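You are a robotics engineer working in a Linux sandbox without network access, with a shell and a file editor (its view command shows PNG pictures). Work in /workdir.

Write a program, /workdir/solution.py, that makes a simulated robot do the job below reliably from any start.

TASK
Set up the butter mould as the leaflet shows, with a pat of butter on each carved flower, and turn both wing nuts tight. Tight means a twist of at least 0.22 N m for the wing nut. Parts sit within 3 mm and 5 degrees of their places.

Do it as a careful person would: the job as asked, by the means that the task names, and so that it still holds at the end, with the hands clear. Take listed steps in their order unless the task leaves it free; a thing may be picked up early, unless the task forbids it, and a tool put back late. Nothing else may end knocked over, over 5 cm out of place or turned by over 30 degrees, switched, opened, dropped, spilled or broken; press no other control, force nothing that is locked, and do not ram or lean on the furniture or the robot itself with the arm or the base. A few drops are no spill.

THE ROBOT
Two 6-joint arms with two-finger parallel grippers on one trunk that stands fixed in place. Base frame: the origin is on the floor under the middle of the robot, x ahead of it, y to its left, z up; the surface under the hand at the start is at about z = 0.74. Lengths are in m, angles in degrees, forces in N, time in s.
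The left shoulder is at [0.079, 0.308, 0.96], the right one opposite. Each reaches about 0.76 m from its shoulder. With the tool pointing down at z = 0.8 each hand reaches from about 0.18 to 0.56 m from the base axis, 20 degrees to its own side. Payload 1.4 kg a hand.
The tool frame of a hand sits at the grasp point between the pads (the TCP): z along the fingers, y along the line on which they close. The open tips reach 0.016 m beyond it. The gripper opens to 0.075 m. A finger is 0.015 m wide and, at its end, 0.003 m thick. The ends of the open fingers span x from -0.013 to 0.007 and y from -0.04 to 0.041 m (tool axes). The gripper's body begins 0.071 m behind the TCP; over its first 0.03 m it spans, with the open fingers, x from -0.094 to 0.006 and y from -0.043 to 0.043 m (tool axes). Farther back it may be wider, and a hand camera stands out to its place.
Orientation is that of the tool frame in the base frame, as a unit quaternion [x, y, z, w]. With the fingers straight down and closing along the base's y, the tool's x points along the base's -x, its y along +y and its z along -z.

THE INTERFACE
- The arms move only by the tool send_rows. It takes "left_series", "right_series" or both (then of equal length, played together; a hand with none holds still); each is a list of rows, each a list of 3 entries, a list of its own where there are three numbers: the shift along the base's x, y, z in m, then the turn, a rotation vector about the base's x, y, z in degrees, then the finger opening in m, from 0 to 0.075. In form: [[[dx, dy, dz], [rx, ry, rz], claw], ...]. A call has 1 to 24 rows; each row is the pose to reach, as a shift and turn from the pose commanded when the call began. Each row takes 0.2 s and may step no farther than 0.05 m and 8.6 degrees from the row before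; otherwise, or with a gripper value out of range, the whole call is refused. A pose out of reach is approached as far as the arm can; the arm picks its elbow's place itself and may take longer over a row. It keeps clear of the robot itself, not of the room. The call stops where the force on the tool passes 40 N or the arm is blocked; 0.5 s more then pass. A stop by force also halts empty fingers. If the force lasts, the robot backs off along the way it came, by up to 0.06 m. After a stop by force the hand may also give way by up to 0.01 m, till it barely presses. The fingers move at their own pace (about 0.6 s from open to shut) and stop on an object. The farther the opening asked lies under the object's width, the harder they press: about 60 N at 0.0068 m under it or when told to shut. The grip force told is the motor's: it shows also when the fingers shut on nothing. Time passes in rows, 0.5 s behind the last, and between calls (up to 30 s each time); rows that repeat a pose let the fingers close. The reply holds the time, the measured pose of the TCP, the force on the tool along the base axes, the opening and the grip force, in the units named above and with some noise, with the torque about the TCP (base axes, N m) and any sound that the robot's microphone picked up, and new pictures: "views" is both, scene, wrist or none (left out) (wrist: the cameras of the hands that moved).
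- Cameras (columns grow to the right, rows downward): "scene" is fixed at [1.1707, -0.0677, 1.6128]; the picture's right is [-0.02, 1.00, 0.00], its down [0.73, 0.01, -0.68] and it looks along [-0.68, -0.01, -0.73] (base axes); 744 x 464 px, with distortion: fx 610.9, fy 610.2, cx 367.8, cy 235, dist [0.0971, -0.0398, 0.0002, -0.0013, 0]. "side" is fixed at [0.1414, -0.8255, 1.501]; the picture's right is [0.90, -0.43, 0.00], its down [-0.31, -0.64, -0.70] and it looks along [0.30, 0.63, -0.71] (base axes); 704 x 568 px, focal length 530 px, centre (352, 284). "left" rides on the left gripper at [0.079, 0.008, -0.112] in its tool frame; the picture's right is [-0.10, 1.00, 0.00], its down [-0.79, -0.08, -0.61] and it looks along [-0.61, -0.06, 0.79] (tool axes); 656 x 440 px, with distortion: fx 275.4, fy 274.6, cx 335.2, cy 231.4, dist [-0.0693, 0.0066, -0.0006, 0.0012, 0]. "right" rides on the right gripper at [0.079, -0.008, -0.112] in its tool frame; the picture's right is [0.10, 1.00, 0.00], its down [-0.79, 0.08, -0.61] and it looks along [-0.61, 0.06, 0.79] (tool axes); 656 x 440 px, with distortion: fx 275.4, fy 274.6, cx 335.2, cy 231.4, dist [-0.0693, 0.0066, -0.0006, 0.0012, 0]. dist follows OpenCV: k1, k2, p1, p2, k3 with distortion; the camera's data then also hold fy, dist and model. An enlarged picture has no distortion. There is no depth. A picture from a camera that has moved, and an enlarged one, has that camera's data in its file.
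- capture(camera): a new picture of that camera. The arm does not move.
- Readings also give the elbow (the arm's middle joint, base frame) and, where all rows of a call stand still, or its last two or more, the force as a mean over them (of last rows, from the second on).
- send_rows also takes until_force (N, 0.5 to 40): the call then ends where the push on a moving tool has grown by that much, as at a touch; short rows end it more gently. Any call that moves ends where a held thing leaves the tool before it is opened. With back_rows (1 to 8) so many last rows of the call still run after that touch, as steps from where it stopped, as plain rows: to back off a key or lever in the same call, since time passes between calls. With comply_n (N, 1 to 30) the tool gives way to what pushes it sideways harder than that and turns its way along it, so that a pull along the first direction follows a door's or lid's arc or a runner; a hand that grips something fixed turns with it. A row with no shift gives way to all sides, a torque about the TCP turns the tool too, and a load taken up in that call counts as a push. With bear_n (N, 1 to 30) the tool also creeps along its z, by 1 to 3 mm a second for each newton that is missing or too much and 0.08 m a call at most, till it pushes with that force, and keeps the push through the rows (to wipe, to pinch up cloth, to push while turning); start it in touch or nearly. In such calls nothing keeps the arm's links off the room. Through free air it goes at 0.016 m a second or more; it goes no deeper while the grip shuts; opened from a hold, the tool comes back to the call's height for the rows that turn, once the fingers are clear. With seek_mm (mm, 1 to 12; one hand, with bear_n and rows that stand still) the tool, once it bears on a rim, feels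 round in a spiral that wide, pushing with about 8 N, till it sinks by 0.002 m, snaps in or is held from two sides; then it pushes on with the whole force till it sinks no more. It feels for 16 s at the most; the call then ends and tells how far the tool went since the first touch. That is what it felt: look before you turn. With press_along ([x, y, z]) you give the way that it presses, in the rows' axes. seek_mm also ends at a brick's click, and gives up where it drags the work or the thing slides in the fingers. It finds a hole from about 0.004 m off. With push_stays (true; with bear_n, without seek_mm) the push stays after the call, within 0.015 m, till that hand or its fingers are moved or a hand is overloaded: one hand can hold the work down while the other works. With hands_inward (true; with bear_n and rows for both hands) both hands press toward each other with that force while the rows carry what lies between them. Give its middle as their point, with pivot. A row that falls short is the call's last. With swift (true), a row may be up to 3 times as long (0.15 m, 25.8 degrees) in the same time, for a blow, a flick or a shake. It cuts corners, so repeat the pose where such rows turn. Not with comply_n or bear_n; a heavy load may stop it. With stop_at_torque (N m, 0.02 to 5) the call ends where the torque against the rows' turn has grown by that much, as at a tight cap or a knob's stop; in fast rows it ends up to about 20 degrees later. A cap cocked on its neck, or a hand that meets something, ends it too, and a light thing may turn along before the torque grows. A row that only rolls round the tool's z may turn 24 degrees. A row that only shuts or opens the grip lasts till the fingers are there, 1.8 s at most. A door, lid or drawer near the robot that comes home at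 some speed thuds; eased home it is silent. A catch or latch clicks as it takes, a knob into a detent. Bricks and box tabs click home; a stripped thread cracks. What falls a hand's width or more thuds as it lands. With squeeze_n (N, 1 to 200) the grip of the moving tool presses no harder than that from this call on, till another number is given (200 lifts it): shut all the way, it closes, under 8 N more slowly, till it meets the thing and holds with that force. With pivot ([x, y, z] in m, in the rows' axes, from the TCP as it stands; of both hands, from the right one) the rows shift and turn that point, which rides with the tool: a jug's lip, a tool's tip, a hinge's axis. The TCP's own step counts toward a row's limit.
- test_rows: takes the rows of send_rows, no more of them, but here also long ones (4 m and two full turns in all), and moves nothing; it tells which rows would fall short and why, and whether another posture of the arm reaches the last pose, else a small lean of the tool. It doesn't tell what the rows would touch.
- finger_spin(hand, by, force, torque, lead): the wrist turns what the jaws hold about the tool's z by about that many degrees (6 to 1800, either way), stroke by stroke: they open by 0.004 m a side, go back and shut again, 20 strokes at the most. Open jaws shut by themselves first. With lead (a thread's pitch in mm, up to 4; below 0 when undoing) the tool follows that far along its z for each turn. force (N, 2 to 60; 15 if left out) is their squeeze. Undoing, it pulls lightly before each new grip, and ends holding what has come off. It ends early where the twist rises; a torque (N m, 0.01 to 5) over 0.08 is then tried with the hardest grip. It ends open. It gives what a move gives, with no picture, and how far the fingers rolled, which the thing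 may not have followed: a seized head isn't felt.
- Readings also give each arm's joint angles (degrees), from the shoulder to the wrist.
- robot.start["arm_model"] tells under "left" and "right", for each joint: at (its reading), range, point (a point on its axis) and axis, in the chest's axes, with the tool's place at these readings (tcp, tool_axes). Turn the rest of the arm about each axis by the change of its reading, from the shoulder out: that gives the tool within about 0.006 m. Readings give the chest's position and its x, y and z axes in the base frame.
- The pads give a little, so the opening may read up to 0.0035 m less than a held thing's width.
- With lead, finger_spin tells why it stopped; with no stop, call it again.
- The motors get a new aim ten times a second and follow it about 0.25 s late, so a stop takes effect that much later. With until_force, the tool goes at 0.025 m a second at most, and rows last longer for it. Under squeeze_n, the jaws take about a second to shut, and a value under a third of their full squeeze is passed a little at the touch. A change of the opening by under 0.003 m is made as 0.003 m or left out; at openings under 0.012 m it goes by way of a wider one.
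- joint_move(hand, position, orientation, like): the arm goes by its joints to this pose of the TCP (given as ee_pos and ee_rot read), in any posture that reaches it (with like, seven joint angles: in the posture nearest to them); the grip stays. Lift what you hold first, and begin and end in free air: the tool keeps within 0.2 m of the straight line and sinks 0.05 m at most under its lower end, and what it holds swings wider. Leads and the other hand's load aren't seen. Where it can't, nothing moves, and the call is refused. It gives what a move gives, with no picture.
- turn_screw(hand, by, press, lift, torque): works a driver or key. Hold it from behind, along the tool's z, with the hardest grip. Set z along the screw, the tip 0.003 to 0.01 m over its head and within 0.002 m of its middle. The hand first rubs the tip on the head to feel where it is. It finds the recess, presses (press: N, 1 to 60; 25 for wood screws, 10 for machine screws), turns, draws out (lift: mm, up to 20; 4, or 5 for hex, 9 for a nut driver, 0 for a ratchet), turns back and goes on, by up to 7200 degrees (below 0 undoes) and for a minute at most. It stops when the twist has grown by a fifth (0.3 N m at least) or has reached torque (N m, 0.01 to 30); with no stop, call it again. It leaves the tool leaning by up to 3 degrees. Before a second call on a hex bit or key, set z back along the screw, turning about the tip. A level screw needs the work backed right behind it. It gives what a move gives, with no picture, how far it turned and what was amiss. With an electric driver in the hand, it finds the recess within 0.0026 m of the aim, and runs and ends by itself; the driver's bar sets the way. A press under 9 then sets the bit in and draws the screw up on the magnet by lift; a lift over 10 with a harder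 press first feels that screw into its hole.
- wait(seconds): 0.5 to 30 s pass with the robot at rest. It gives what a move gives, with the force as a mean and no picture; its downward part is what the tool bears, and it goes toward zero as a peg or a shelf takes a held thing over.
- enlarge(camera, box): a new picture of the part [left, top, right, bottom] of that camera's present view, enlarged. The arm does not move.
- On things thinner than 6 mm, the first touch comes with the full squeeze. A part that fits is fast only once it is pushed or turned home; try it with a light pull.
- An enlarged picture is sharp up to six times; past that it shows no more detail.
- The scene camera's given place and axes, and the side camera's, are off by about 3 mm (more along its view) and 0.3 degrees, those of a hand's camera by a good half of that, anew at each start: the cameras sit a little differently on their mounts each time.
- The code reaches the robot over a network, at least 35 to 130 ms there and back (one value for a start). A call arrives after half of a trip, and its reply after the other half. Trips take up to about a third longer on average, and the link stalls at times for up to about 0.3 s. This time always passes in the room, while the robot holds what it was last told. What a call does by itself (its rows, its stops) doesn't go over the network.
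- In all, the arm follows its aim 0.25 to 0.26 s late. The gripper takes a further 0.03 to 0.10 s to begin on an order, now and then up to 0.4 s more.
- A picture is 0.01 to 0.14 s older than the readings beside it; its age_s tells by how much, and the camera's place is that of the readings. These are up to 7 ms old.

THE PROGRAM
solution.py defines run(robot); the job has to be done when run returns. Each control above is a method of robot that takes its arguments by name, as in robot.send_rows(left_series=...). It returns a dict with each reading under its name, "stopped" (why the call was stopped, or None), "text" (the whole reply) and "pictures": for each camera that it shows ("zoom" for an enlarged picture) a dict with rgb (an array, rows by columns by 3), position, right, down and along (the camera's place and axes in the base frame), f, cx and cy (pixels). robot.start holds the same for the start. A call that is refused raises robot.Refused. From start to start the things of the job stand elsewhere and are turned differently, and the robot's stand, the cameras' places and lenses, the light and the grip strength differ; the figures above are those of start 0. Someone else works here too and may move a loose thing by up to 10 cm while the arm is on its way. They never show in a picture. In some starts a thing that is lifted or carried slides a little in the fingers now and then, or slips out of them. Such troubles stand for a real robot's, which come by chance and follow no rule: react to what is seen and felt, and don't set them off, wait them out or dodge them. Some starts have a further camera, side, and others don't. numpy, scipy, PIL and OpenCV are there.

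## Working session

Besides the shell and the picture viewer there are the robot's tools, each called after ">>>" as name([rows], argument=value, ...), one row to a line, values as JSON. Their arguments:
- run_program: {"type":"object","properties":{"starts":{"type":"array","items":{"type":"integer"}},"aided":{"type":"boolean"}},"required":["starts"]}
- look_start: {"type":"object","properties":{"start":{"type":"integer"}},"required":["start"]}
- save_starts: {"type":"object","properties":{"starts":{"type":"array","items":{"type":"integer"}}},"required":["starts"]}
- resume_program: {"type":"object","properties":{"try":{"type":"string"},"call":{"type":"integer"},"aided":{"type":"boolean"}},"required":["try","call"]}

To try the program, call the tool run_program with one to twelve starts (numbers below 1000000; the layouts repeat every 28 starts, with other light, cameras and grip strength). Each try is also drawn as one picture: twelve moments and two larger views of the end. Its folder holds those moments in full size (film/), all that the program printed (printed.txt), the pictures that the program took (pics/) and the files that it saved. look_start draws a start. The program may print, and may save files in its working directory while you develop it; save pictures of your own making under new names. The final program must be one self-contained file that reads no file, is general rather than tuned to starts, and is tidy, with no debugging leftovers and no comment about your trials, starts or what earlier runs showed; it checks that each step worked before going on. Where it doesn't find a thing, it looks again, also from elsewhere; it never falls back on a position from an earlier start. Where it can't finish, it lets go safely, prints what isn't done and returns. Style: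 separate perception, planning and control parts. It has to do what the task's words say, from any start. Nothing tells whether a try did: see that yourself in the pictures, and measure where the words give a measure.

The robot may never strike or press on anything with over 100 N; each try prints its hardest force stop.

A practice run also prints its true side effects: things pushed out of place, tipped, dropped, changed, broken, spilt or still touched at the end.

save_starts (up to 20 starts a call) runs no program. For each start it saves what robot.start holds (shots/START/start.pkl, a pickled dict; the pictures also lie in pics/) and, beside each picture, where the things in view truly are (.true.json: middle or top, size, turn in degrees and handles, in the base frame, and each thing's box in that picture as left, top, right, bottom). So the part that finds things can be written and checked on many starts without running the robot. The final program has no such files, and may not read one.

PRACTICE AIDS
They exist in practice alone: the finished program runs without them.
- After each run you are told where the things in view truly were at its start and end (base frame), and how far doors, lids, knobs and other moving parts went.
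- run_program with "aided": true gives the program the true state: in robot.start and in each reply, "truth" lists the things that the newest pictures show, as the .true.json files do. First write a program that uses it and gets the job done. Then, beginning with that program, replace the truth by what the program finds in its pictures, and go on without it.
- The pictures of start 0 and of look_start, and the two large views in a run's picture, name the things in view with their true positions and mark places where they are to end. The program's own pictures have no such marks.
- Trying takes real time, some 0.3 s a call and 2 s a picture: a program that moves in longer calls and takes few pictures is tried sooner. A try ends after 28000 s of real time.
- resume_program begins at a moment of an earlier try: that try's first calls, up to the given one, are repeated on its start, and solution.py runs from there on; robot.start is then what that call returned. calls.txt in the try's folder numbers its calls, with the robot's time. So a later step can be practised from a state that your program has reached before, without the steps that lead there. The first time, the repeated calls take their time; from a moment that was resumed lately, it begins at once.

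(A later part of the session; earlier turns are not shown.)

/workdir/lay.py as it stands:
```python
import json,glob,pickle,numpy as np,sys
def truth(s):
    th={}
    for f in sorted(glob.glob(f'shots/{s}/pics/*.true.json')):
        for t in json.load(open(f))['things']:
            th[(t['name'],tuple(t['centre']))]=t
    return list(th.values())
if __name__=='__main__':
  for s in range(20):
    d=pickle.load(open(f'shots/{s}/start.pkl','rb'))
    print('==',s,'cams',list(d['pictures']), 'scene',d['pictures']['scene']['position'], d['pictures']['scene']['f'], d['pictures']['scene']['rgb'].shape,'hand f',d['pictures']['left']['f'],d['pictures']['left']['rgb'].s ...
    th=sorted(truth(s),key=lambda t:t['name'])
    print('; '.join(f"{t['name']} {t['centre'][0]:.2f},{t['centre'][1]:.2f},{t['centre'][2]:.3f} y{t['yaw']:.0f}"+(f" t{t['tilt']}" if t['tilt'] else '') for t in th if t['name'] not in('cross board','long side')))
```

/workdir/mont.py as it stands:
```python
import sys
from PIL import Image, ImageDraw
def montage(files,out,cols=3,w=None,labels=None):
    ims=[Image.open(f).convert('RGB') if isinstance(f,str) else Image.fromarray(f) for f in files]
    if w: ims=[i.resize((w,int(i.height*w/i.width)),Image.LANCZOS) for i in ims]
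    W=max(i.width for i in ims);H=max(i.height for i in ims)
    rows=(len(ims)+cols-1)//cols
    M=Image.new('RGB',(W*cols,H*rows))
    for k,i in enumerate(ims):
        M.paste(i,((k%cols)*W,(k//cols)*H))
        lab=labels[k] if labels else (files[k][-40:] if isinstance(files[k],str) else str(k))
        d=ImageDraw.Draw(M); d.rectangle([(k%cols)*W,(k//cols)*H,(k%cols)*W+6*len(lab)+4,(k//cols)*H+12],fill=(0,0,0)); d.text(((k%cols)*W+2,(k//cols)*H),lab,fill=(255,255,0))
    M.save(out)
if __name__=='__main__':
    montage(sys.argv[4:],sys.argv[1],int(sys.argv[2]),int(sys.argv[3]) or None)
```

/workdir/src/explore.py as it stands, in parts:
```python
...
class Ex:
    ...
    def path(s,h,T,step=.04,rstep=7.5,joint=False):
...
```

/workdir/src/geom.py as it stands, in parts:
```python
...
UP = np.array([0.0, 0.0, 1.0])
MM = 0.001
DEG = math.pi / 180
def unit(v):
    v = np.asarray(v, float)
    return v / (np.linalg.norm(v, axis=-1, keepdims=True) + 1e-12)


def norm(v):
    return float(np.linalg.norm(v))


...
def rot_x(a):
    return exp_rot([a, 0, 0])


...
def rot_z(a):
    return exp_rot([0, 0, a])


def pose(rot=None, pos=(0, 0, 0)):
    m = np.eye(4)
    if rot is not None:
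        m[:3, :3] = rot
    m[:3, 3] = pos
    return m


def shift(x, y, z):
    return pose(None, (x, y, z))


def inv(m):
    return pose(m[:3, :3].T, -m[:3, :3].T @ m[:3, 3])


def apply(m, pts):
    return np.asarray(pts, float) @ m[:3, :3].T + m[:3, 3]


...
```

View /workdir/v/a.png

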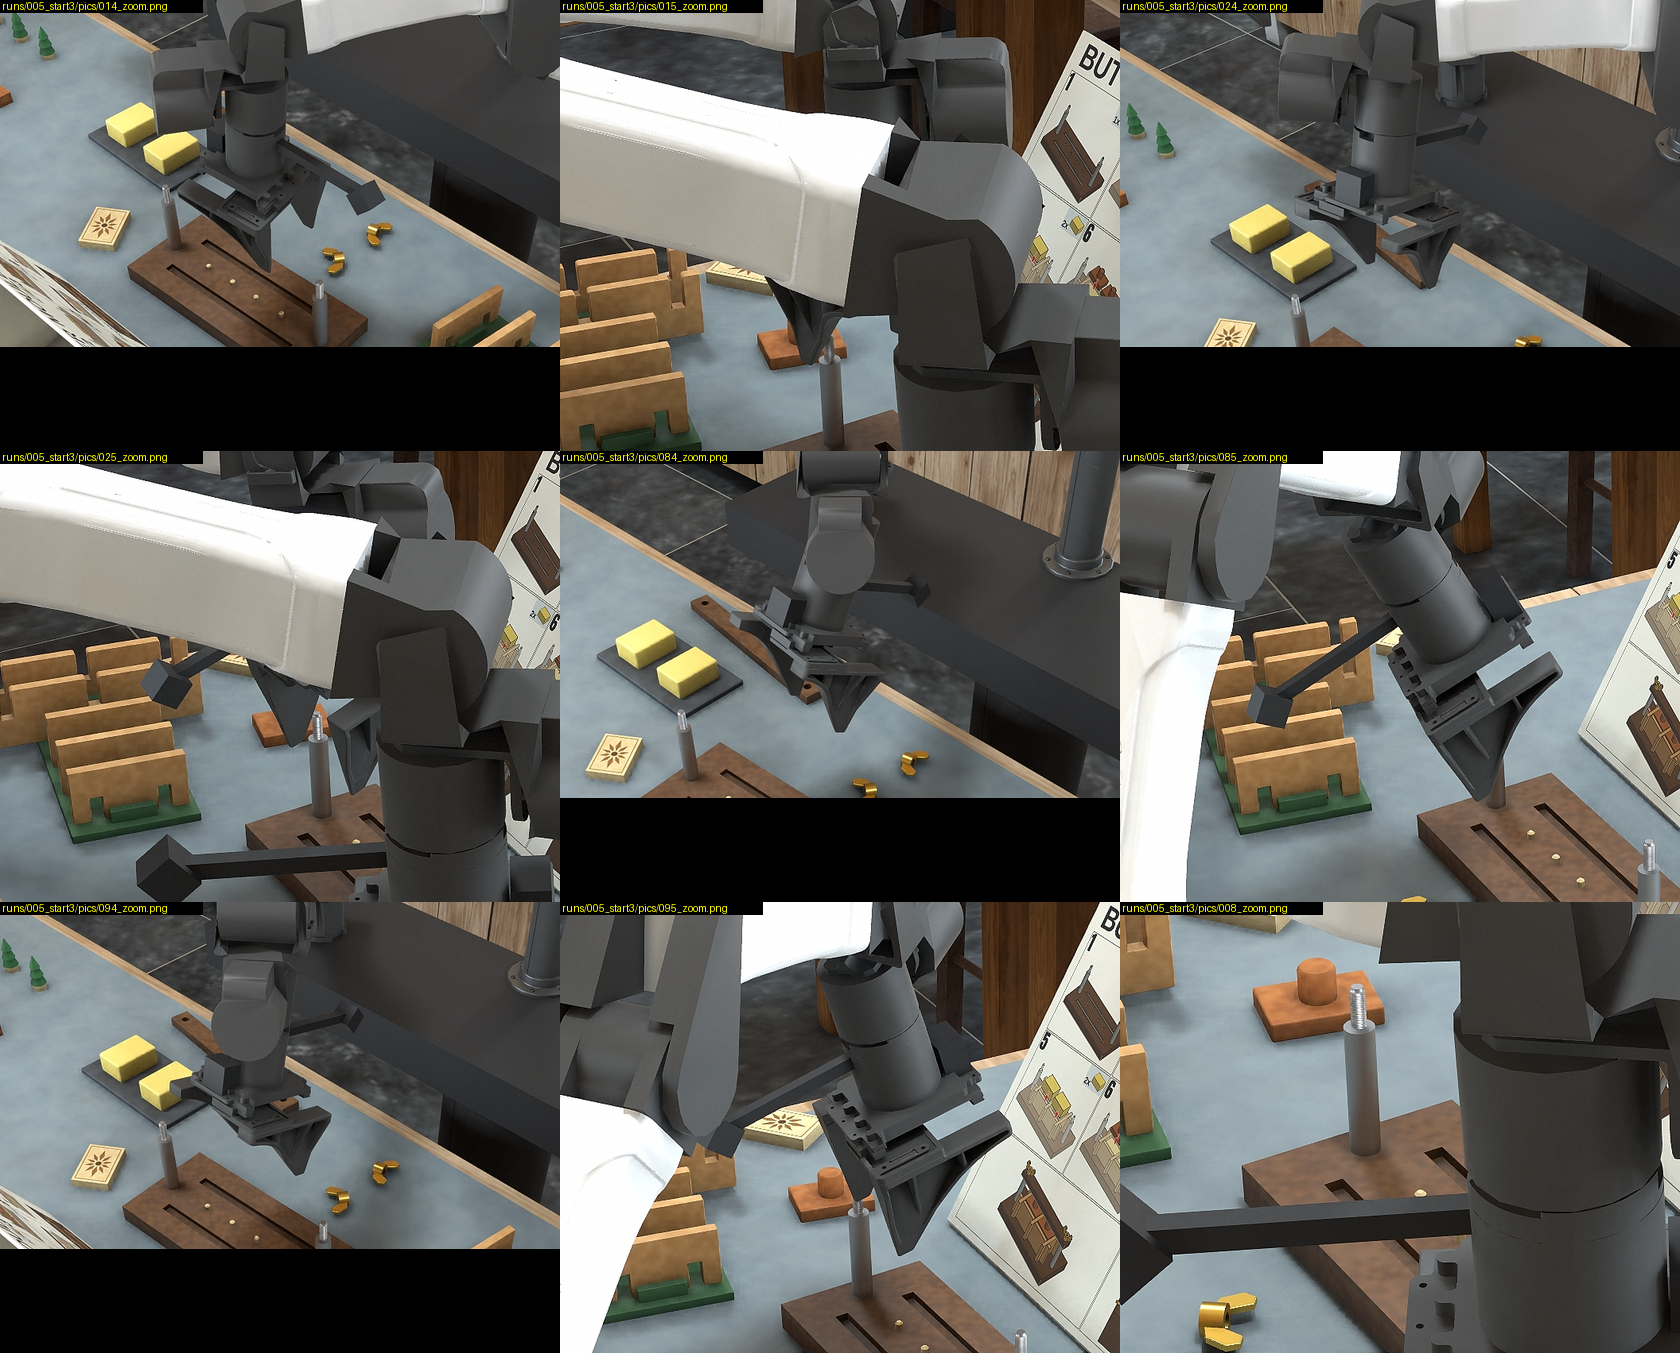

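```bash
cd /workdir; cat > t_dim.py <<'EOF'
import sys,json; sys.path.insert(0,'src')
from geom import *
np.set_printoptions(precision=1,suppress=True,linewidth=150)
def cam(f):
    c=json.load(open(f)); return c
def ray(c,u,v): return np.array(c['along'])+np.array(c['right'])*(u-c['cx'])/c['f']+np.array(c['down'])*(v-c['cy'])/c['f']
def onz(c,uv,z):
    d=ray(c,*uv); p=np.array(c['position']); return p+d*(z-p[2])/d[2]
def height(c,uv,xy):
    d=ray(c,*uv); p=np.array(c['position']); t=(np.array(xy[:2])-p[:2])@d[:2]/(d[:2]@d[:2]); return p[2]+t*d[2]
c=cam('runs/003_start1/pics/006_zoom.json')
b=onz(c,(277,550),.74); zt=height(c,(277,512),b); print('thick',zt-.74)
P=np.array([onz(c,p,zt) for p in [(51,391),(277,512),(647,189),(436,103)]]); C=P.mean(0); ax=unit(P[2]-P[1]+P[3]-P[0]); T=inv(pose(rot_z(math.atan2(ax[1],ax[0])),C))
print(C*1000,apply(T,P)*1000)
print('groove',apply(T,[onz(c,p,zt) for p in [(161,367),(436,157),(451,165),(264,421),(278,427),(551,209),(537,201)]])*1000)
print('peg',apply(T,[onz(c,p,zt+.005) for p in [(280,343),(338,297),(390,257),(443,214)]])*1000)
s=onz(c,(189,426),zt); print('stud',apply(T,s)*1000, height(c,(179,286),s)-zt,height(c,(175,240),s)-zt, 'dia',40/c['f']*norm(s-c['position']),21/c['f']*norm(s+[0,0,.1]-c['position']), 14/c['f']*norm(s-c['position']))
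c=cam('runs/003_start1/pics/007_zoom.json')
def onplane(c,uv,p0,n):
    d=ray(c,*uv); p=np.array(c['position']); return p+d*((p0-p)@n)/(d@n)
for cen,pts in (([.375,.525,.776],[(75,251),(98,266),(106,315),(121,324),(120,279),(240,350),(242,398),(262,411),(261,366),(392,445),(394,492),(418,505),(420,465),(447,481),(443,561),(85,333)]),
   ([.353,.326,.773],[(427,51),(601,137),(595,207),(568,193),(570,163),(548,152),(470,111),(449,101),(449,133),(425,121)])):
    F=pose(rot_z(-6*DEG),cen); n=F[:3,1]
    print(apply(inv(F),[onplane(c,p,F[:3,3]+n*.005,n) for p in pts])[:,[0,2]].T*1000)
F=pose(rot_z(-6*DEG),[.364,.426,.74])
print('stand',apply(inv(F),[onz(c,p,.748) for p in [(133,405),(336,534),(629,181)]])*1000)
print('rail',apply(inv(F),[onz(c,p,.76) for p in [(205,416),(278,461),(288,452),(213,405)]])*1000)
c=cam('runs/003_start1/pics/008_zoom.json')
F=pose(rot_z(-97*DEG),[.692,.458,.74])
print('plate',apply(inv(F),[onz(c,p,.752) for p in [(33,272),(137,339),(308,212),(206,152),(49,271),(137,327),(292,213),(205,162)]]).T*1000)
F=pose(rot_z(87*DEG),[.591,.421,.74])
b=onz(c,(510,410),.74); z=height(c,(509,385),b); print('block',z-.74,apply(inv(F),[onz(c,p,z) for p in [(387,321),(509,385),(655,250),(536,194)]]).T*1000, 'knob',apply(inv(F),[onz(c,p,.772) for p in [(474,236),(547,236),(510,212),(510,259)]]).T*1000)
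c=cam('runs/003_start1/pics/009_zoom.json')
F=pose(rot_z(-83*DEG),[.309,.233,.74])
print('wing',apply(inv(F),[onz(c,p,.7515) for p in [(296,211),(316,190),(403,186),(442,212),(430,240),(346,243)]]).T*1000)
print('wing',apply(inv(F),[onz(c,p,.7515) for p in [(249,302),(248,345),(315,395),(367,394),(381,365),(316,318)]]).T*1000)
print('boss',apply(inv(F),[onz(c,p,.757) for p in [(250,225),(337,247)]]).T*1000)
EOF
python3 t_dim.py
```

```text
thick 0.02118721471839269
[532.6 203.4 761.2] [[-137.7   61.8    0. ]
 [-137.5  -61.8    0. ]
 [ 138.1  -61.5    0. ]
 [ 137.1   61.5    0. ]]
groove [[-97.8  35.1   0. ]
 [ 99.5  33.8   0. ]
 [ 98.4  24.1   0. ]
 [-98.3 -22.6   0. ]
 [-97.7 -29.7   0. ]
 [ 97.6 -34.2   0. ]
 [ 98.9 -25.4   0. ]]
peg [[-59.2   0.5   5. ]
 [-19.1   0.3   5. ]
 [ 17.8  -0.4   5. ]
 [ 58.6  -0.2   5. ]]
stud [-119.5    0.3    0. ] 0.07392455443744572 0.09666087564780579 dia 0.01673483521678262 0.00821148841756646 0.005857192325873918
[[  89.    75.9   75.2   66.5   63.5   -1.    -0.4  -11.   -11.7  -75.8  -77.3  -88.8  -88.9 -101.3 -101.7   90.5]
 [  33.6   32.9    0.8    1.1   33.1   34.6    2.1    1.8   32.4   32.9    2.6    4.    31.    31.3  -23.7  -23.1]]
[[ 43.9 -53.5 -55.  -40.  -39.2 -27.   17.6  29.9  29.   43.5]
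 [ 26.9  25.7 -21.4 -21.1  -0.6  -0.5   1.    0.8 -21.2 -21.3]]
stand [[  50.9  118.7    8. ]
 [ -57.7  117.8    8. ]
 [ -59.1 -123.2    8. ]]
rail [[ 16.  111.   20. ]
 [-22.7 110.5  20. ]
 [-23.4 104.6  20. ]
 [ 16.7 104.7  20. ]]
plate [[-30.8 -30.5  35.3  34.8 -27.7 -27.3  32.1  31.5]
 [ 17.7 -28.4 -27.5  17.8  14.3 -24.6 -24.   14.5]
 [ 12.   12.   12.   12.   12.   12.   12.   12. ]]
block 0.010054840684499133 [[ 28.9  29.  -36.4 -35.8]
 [-18.9  27.8  27.6 -18.3]
 [ 10.1  10.1  10.1  10.1]] knob [[ 4.  -7.4 -9.3  5.6]
 [-3.8 13.9 -1.8 11.2]
 [32.  32.  32.  32. ]]
wing [[ 10.5  15.8  21.4  18.3  12.1   6.9]
 [  2.5   1.1  -9.9 -16.4 -16.2  -5.6]
 [ 11.5  11.5  11.5  11.5  11.5  11.5]]
wing [[ -9.8 -18.1 -23.9 -21.  -14.8  -9.3]
 [  3.6   1.4  -9.6 -16.1 -16.4  -5.7]
 [ 11.5  11.5  11.5  11.5  11.5  11.5]]
boss [[-0.6 -0.2]
 [ 6.7 -5.6]
 [17.  17. ]]
```

```bash
cd /workdir/src; cat > shapes.py <<'EOF'
from geom import *
from scipy.spatial import ConvexHull


class Shape:
    """A part as the cameras see it: edges, upright cylinders, and convex solids that hide things. Built in mm."""

    def __init__(self, name, size):
        self.name, self.size = name, np.array(size) * MM
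        self.lines, self.rods, self.solids = [], [], []

    def line(self, a, b, face1, face2, rounding=0.0, weight=1.0):
        self.lines.append([*np.multiply(a, MM), *np.multiply(b, MM), *face1, *face2, rounding * MM, weight])

    def prism(self, outline, low, high, rot=np.eye(3), rounding=0.0, ribs=True, inward=False, ends=(1, 1), weight=1.0):
        """Edges of an anticlockwise outline drawn out along z (of the frame rot); inward makes it a hollow."""
        pts = np.column_stack([outline, np.zeros(len(outline))])
        ahead = np.roll(pts, -1, 0)
        sides = unit(np.cross(ahead - pts, UP)) * (-1 if inward else 1)
        for i, (a, b) in enumerate(zip(pts, ahead)):
            for z, way, end in ((low, -1, ends[0]), (high, 1, ends[1])):
                if end:
                    self.line(rot @ (a + UP * z), rot @ (b + UP * z), rot @ sides[i], rot @ UP * way * np.sign(end),
                              rounding if end > 0 else 0, weight * abs(end))
            if ribs:
                bulges = np.cross(sides[i - 1], sides[i])[2] > 0 and not inward
                self.line(rot @ (a + UP * low), rot @ (a + UP * high), rot @ sides[i - 1], rot @ sides[i],
                          rounding if bulges else 0, weight)

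    def solid(self, corners):
        corners = np.array(corners, float) * MM
        self.solids.append((np.unique(ConvexHull(corners).equations.round(6), axis=0), corners))

    def block(self, xs, ys, zs):
        self.solid([(x, y, z) for x in xs for y in ys for z in zs])

    def rod(self, x, radius, low, high, rounding=0.0, ends=(-1, 1), weight=1.0):
        self.prism(circle(x, radius), low, high, rounding=rounding, ribs=False, ends=ends, weight=weight)
        self.rods.append([x * MM, radius * MM, low * MM, high * MM, weight])
        self.solid([(*p, z) for p in circle(x, radius, 8) for z in (low, high)])

    def done(self):
        self.lines, self.rods = np.array(self.lines).reshape(-1, 14), np.array(self.rods).reshape(-1, 5)
        self.corners = np.vstack([c for _, c in self.solids])
        return self


def circle(x, radius, count=20):
    a = (np.arange(count) + 0.5) * 2 * math.pi / count
    radius = radius * 2 / (1 + math.cos(math.pi / count))
    return np.column_stack([x + radius * np.cos(a), radius * np.sin(a)])


def rectangle(half_x, half_y, y=0.0):
    return [(-half_x, y - half_y), (half_x, y - half_y), (half_x, y + half_y), (-half_x, y + half_y)]


STANDING = rot_x(math.pi / 2)
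D = dict(bx=137, by=62, bz=22, gx=99, gy=29, gw=5.8, gd=6, px=39, pd=20, pr=3, ph=6, sx=120, sr=8, sh=74, tr=4, th=98,
         lx=98, lz=56, ls=77, lw=5.8, ld=31, lf=0.5, lr=1, lt=5, cx=50, cz=50, cs=29, cw=5.8, cd=21, cf=0.0,
         qx=33, qy=23, qz=12, qb=3.3, ux=32, uy=22, uz=28, ur=2, kx=33, ky=23, kz=10, kr=10, kh=32, kb=1,
         ax=135, ay=14, az=14, ah=5, ar=1, nr=9, nh=12.5, nt=2.2, nb=4,
         w0x=8.5, w0z=3, w1x=17, w1z=5.5, w2x=23, w2z=16.5, w3x=20, w3z=23, w4x=13.5, w4z=23, w5x=8, w5z=12.5,
         rx=122, ry=55, rz=8, rl=20, rh=20, ri=6, ro=12)


def make_base(d=D):
    s = Shape("base", (274, 124, 120))
    s.prism(rectangle(d['bx'], d['by']), 0, d['bz'])
    s.block((-d['bx'], d['bx']), (-d['by'], d['by']), (0, d['bz'] - d['gd']))
    top = (d['bz'] - d['gd'], d['bz'])
    s.block((-d['bx'], d['bx']), (d['gw'] - d['gy'], d['gy'] - d['gw']), top)
    for way in (-1, 1):
        s.block((-d['bx'], d['bx']), (way * (d['gy'] + d['gw']), way * d['by']), top)
        s.block((way * d['gx'], way * d['bx']), (-d['by'], d['by']), top)
        s.prism(rectangle(d['gx'], d['gw'], way * d['gy']), *top, ribs=False, inward=True, ends=(0, 1))
        s.rod(way * d['sx'], d['sr'], d['bz'], d['bz'] + d['sh'])
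        s.rod(way * d['sx'], d['tr'], d['bz'] + d['sh'], d['bz'] + d['th'], rounding=1, ends=(0, 1))
        for peg in (-d['pd'], d['pd']):
            s.rod(way * d['px'] + peg, d['pr'], d['bz'], d['bz'] + d['ph'], rounding=1.5)
    return s.done()


def make_board(name, half, height, slots, width, depth, flare, from_top, d):
    s = Shape(name, (2 * half, 10, height))
    edge, floor = (height, height - depth) if from_top else (0, depth)
    notched = [p for x in slots for p in ((x - width - flare, edge), (x - width, floor), (x + width, floor),
                                          (x + width + flare, edge))]
    outline = [(-half, edge), *notched, (half, edge), (half, height - edge), (-half, height - edge)]
    t = d['lt']
    s.prism(outline[::-1] if from_top else outline, -t, t, STANDING, rounding=d['lr'])
    s.block((-half, half), (-t, t), (floor, height - edge))
    walls = [-half, *(x + w for x in slots for w in (-width - flare / 2, width + flare / 2)), half]
    for span in zip(walls[::2], walls[1::2]):
        s.block(span, (-t, t), (floor, edge))
    return s.done()


def make_long(d=D):
    return make_board("long side", d['lx'], d['lz'], (-d['ls'], 0, d['ls']), d['lw'], d['ld'], d['lf'], True, d)


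def make_cross(d=D):
    return make_board("cross board", d['cx'], d['cz'], (-d['cs'], d['cs']), d['cw'], d['cd'], d['cf'], False, d)


def make_box(name, x, y, z, rounding):
    s = Shape(name, (2 * x, 2 * y, z))
    s.prism(rectangle(x, y), 0, z, rounding=rounding)
    s.block((-x, x), (-y, y), (0, z))
    return s


def make_plate(d=D):
    return make_box("carved plate", d['qx'], d['qy'], d['qz'], 0).done()


def make_butter(d=D):
    return make_box("butter pat", d['ux'], d['uy'], d['uz'], d['ur']).done()


def make_block(d=D):
    s = make_box("pressing block", d['kx'], d['ky'], d['kz'], d['kb'])
    s.rod(0, d['kr'], d['kz'], d['kh'], rounding=d['kb'])
    return s.done()


def make_bar(d=D):
    s = make_box("press bar", d['ax'], d['ay'], d['az'], d['ar'])
    for way in (-1, 1):
        s.prism(circle(way * d['sx'], d['ah']), 0, d['az'], ribs=False, inward=True)
    return s.done()


def make_nut(d=D):
    s = Shape("wing nut", (46, 18, 23))
    s.rod(0, d['nr'], 0, d['nh'], ends=(1, 1))
    s.prism(circle(0, d['nb']), 0, d['nh'], ribs=False, inward=True)
    wing = np.array([(d[f'w{i}x'], d[f'w{i}z']) for i in range(6)])
    for outline in (wing, (wing * [-1, 1])[::-1]):
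        s.prism(outline, -d['nt'], d['nt'], STANDING, rounding=0.4)
        s.solid([(x, y, z) for x, z in outline for y in (-d['nt'], d['nt'])])
    return s.done()


def make_rack(d=D):
    s = make_box("board stand", d['rx'], d['ry'], d['rz'], 1)
    for x in range(-100, 101, 50):
        for way in (-1, 1):
            span = sorted((x + way * d['ri'], x + way * d['ro']))
            s.prism([(span[0], -d['rl']), (span[1], -d['rl']), (span[1], d['rl']), (span[0], d['rl'])], d['rz'], d['rh'],
                    rounding=1, ends=(0, 1), weight=0.3)
            s.block(span, (-d['rl'], d['rl']), (d['rz'], d['rh']))
    return s.done()


def make_slate(d=D):
    return make_box("slate", 90, 50, 8, 0.5).done()


def make_finger(way):
    s = Shape("finger", (0, 0, 0))
    s.solid([(x, way * y, z) for z, xs, ys in ((16, (-8, 7), (0, 3)), (-71, (-94, 7), (0, 22))) for x in xs for y in ys])
    return s.done()


def make_palm():
    s = Shape("palm", (0, 0, 0))
    s.block((-94, 7), (-48, 48), (-110, -68))
    return s.done()


MAKE = {"mould base": make_base, "long side": make_long, "cross board": make_cross, "carved plate": make_plate,
        "butter pat": make_butter, "pressing block": make_block, "press bar": make_bar, "wing nut": make_nut,
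        "board stand": make_rack, "butter slate": make_slate}
FINGERS = (make_finger(-1), make_finger(1))
PALM = make_palm()
EOF
cat > vision.py <<'EOF'
from shapes import *


class View:
    """A picture with its camera. `pose` takes camera axes (right, down, along) to the base frame."""

    def __init__(self, picture):
        self.rgb = np.asarray(picture["rgb"])
        self.height, self.width = self.rgb.shape[:2]
        axes = np.column_stack([picture["right"], picture["down"], picture["along"]])
        self.pose = pose(Rotation.from_matrix(axes).as_matrix(), picture["position"])
        self.focal = np.array([picture["f"], picture.get("fy") or picture["f"]])
        self.centre = np.array([picture["cx"], picture["cy"]]) - 0.5
        dist = picture.get("dist")
        self.dist = np.zeros(5) if dist is None else np.array(dist, float)
        self.smooth = cv2.GaussianBlur(self.rgb.astype(np.float32), (0, 0), 0.7)

    def project(self, pts):
        """Pixels, depths and normalised image points of base-frame points."""
        p = (np.asarray(pts) - self.pose[:3, 3]) @ self.pose[:3, :3]
        depth = p[..., 2]
        flat = np.clip(p[..., :2] / np.maximum(depth, 0.01)[..., None], -2, 2)
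        x, y = flat[..., 0], flat[..., 1]
        k1, k2, p1, p2, k3 = self.dist
        r2 = x * x + y * y
        gain = 1 + np.minimum(r2, 3) * (k1 + np.minimum(r2, 3) * (k2 + np.minimum(r2, 3) * k3))
        bent = np.stack([x * gain + 2 * p1 * x * y + p2 * (r2 + 2 * x * x),
                         y * gain + 2 * p2 * x * y + p1 * (r2 + 2 * y * y)], -1)
        return bent * self.focal + self.centre, depth, flat

    def rays(self, pixels):
        matrix = np.array([[self.focal[0], 0, self.centre[0]], [0, self.focal[1], self.centre[1]], [0, 0, 1]])
        flat = cv2.undistortPoints(np.asarray(pixels, float).reshape(-1, 1, 2), matrix, self.dist)[:, 0]
        return np.column_stack([flat, np.ones(len(flat))]) @ self.pose[:3, :3].T

    def on_level(self, pixels, z):
        rays, eye = self.rays(pixels), self.pose[:3, 3]
        return eye + rays * ((z - eye[2]) / np.minimum(rays[:, 2], -1e-3))[:, None]

    def inside(self, pixels, margin=0):
        return ((pixels >= margin) & (pixels <= np.array([self.width, self.height]) - 1 - margin)).all(-1)

    def colours(self, pixels, image=None):
        grid = np.asarray(pixels, np.float32)
        flat = grid.reshape(-1, 2)
        count = len(flat)
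        flat = np.resize(flat, (-(-max(count, 1) // 512), 512, 2)) if count else np.zeros((1, 512, 2), np.float32)
        image = self.smooth if image is None else image
        values = cv2.remap(image, flat, None, cv2.INTER_LINEAR, borderMode=cv2.BORDER_REPLICATE)
        return values.reshape(-1, *image.shape[2:])[:count].reshape(*grid.shape[:-1], *image.shape[2:])


class Body:
    def __init__(self, shape, where):
        self.shape, self.pose = shape, where


def hand_bodies(tool, opening):
    return [Body(PALM, tool)] + [Body(f, tool @ shift(0, way * opening / 2, 0)) for f, way in zip(FINGERS, (-1, 1))]


def hidden(eye, pts, bodies, grow=0.0):
    """Which of the points have one of the bodies between them and the eye."""
    out = np.zeros(len(pts), bool)
    ways = unit(pts - eye)
    for body in bodies:
        corners = apply(body.pose, body.shape.corners)
        middle = (corners.min(0) + corners.max(0)) / 2 - eye
        radius = np.linalg.norm(corners - eye - middle, axis=1).max() + grow
        near = np.flatnonzero(~out & (middle @ middle - (ways @ middle) ** 2 < radius ** 2))
        if not len(near):
            continue
        back = inv(body.pose)
        start = apply(back, eye)
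        span = apply(back, pts[near]) - start
        for planes, _ in body.shape.solids:
            gap = planes[:, :3] @ start + planes[:, 3] - grow
            rate = span @ planes[:, :3].T
            rate[np.abs(rate) < 1e-9] = 1e-9
            t = -gap / rate
            enter = np.where(rate < 0, t, 0).max(1)
            leave = np.where(rate > 0, t, 1).min(1)
            out[near[np.maximum(enter, 0) < np.minimum(leave, 1)]] = True
    return out


def edge_points(view, body, spacing):
    """Points along the edges that face the camera, in the body's frame: point, tangent, outward way, weight, rim."""
    eye = apply(inv(body.pose), view.pose[:3, 3])
    lines = body.shape.lines
    for x, radius, low, high, weight in body.shape.rods:
        to_eye = eye[:2] - [x, 0]
        if norm(to_eye) > radius * 1.2:
            for way in (-1, 1):
                a = math.atan2(to_eye[1], to_eye[0]) + way * math.acos(radius / norm(to_eye))
                px, py = x + radius * math.cos(a), radius * math.sin(a)
                faces = [f(a + b) for b in (-0.3, 0.3) for f in (math.cos, math.sin, lambda _: 0)]
                lines = np.vstack([lines, [px, py, low, px, py, high, *faces, 0, weight]])
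    a, b = lines[:, 0:3], lines[:, 3:6]
    far = np.maximum(np.linalg.norm((a + b) / 2 - eye, axis=1), 0.05)
    seen = np.linalg.norm(np.cross(b - a, unit((a + b) / 2 - eye)), axis=1) * view.focal[0] / far / spacing
    total = np.cumsum(seen + 1e-9)
    marks = np.arange(0.5, total[-1])
    which = np.searchsorted(total, marks)
    part = (total[which] - marks) / (seen[which] + 1e-9)
    lines = lines[which]
    pts = lines[:, 0:3] + (lines[:, 3:6] - lines[:, 0:3]) * part[:, None]
    tangent, face1, face2 = unit(lines[:, 3:6] - lines[:, 0:3]), lines[:, 6:9], lines[:, 9:12]
    sight = unit(eye - pts)
    facing = np.sort(np.column_stack([(face1 * sight).sum(1), (face2 * sight).sum(1)]), axis=1)
    rim = facing[:, 0] < 0
    outward = unit(face1 + face2)
    across = unit(np.cross(tangent, sight))
    across *= np.sign((across * outward).sum(1) + 1e-9)[:, None]
    inset = (face1 + face2) / (1 + (face1 * face2).sum(1))[:, None]
    pts = pts + lines[:, 12:13] * (np.where(rim[:, None], across, outward) - inset)
    keep = (facing[:, 1] > 0.03) & (rim | (facing[:, 0] > 0.12))
    lift = inset * (lines[:, 12:13] + 0.3 * MM)
    return dict(local=pts[keep], tangent=tangent[keep], across=across[keep], lift=lift[keep], weight=lines[keep, 13],
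                rim=rim[keep], line=which[keep], part=part[keep])


def visible_edges(view, body, scene, hands=(), spacing=5.0):
    """The body's edge points that this view shows, with their pixels and the pixel normals."""
    e = edge_points(view, body, spacing)
    pts = apply(body.pose, e["local"])
    pixel, depth, _ = view.project(pts)
    keep = view.inside(pixel, 3) & (depth > 0.03)
    eye = view.pose[:3, 3]
    lifted = apply(body.pose, e["local"] + e["lift"])
    keep[keep] = ~hidden(eye, lifted[keep], [body] + [b for b in scene if b is not body])
    keep[keep] = ~hidden(eye, lifted[keep], hands, 1.5 * MM)
    e = {k: v[keep] for k, v in e.items()}
    pts, pixel = pts[keep], pixel[keep]
    along = unit(view.project(pts + e["tangent"] @ body.pose[:3, :3].T * 0.2 * MM)[0] - pixel)
    normal = along[:, ::-1] * [1, -1]
    outward = view.project(pts + e["across"] @ body.pose[:3, :3].T * 0.2 * MM)[0] - pixel
    e.update(pixel=pixel, normal=normal * np.sign((normal * outward).sum(1) + 1e-12)[:, None])
    return e


CHANNELS = np.array([[0.33, 0.34, 0.33], [1.0, 0.0, -1.0], [0.5, -1.0, 0.5]], np.float32).T


def find_edges(view, e, reach):
    """Colour steps across each edge point: their offsets along the normal (px) and their strengths."""
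    steps = np.arange(-reach - 2, reach + 3, dtype=float)
    normal = e["normal"]
    grid = e["pixel"][:, None] + normal[:, None] * steps[:, None]
    side = normal[:, None, ::-1] * [1.3, -1.3]
    profile = (view.colours(grid) + view.colours(grid + side) + view.colours(grid - side)) @ CHANNELS / 3
    change = profile[:, 2:] - profile[:, :-2]
    size = np.linalg.norm(change, axis=2)
    before, here, after = size[:, :-2], size[:, 1:-1], size[:, 2:]
    peak = (here > before) & (here >= after)
    offset = steps[2:-2] + 0.5 * (before - after) / np.minimum(before - 2 * here + after, -1e-6) * peak
    strength = here / (profile[:, 2:-2, 0] + 30)
    strength = np.clip((strength - 0.025) / (strength + 0.12), 0, 1) * peak
    return offset, strength


def pull_rows(view, pts, normal, pivot):
    """How each point's pixel moves along its normal for a shift and a turn about the pivot."""
    _, depth, flat = view.project(pts)
    g = normal * view.focal / depth[:, None]
    g = np.column_stack([g, -(g * flat).sum(1)]) @ view.pose[:3, :3].T
    return np.hstack([g, np.cross(pts - pivot, g)])


def match(offset, strength, shifted, blur):
    """Soft choice among the steps near where the model now lies: residual (px) and trust."""
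    gap = offset - shifted[:, None]
    w = strength * np.exp(-0.5 * (gap / blur) ** 2)
    total = w.sum(1)
    return (w * gap).sum(1) / (total + 1e-9), total / (total + 0.08)
EOF
cat > ../dev.py <<'EOF'
import sys,pickle,json,glob,time; sys.path.insert(0,'/workdir/src')
from vision import *
from kin import *
from mont import montage
np.set_printoptions(precision=2,suppress=True,linewidth=170)
def truth_pose(t):
    n=t['name']; c=np.array(t['centre'],float); R=rot_z(t['yaw']*DEG)
    if n=='wing nut' and t['tilt']>45:
        R=R@rot_x(math.pi/2); return pose(R,c-R[:,2]*.0115)
    c[2]=t['foot_top_z'][0]; return pose(R,c)
def draw(view,bodies,hands=(),scale=2,crop=None,scene=None,spacing=2.5):
    im=cv2.resize(view.rgb,None,fx=scale,fy=scale,interpolation=cv2.INTER_CUBIC)
    for b in bodies:
        e=visible_edges(view,b,scene or bodies,hands,spacing)
        for p,r in zip(e['pixel'],e['rim']):
            cv2.circle(im,tuple(np.round(((p+.5)*scale-.5)*16).astype(int).tolist()),10,(255,0,255) if r else (0,255,0),-1,cv2.LINE_AA,4)
    for b in hands:
        for _,c in b.shape.solids:
            px,d,_=view.project(apply(b.pose,c)); 
            h=cv2.convexHull(((px+.5)*scale).astype(np.int32)); cv2.polylines(im,[h],True,(0,255,255),1)
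    if crop: im=im[int(crop[1]*scale):int(crop[3]*scale),int(crop[0]*scale):int(crop[2]*scale)]
    return im
def save(im,f='/workdir/v/a.png'): cv2.imwrite(f,im[...,::-1])
def readpose(r,h): return pose(Rotation.from_quat(r[h+'_ee_rot']).as_matrix(), r[h+'_ee_pos'])
EOF
cd ..; cat > t_fit.py <<'EOF'
from dev import *
from lay import truth
log=pickle.load(open('runs/005_start3/log.pkl','rb'))
SH={k:f() for k,f in MAKE.items()}
bodies=[Body(SH[t['name']],truth_pose(t)) for t in truth(3) if t['name'] in SH]
ims=[]
for e in [e for e in log if e['tag']=='view'][::8]:
    h=e['hand']; v=View(e['pictures'][h]); T=readpose(e,h)
    ims.append(draw(v,bodies,hand_bodies(T,.075),scale=1.4))
montage(ims,'v/a.png',2)
EOF
python3 t_fit.py
```

```text
(no output)
```

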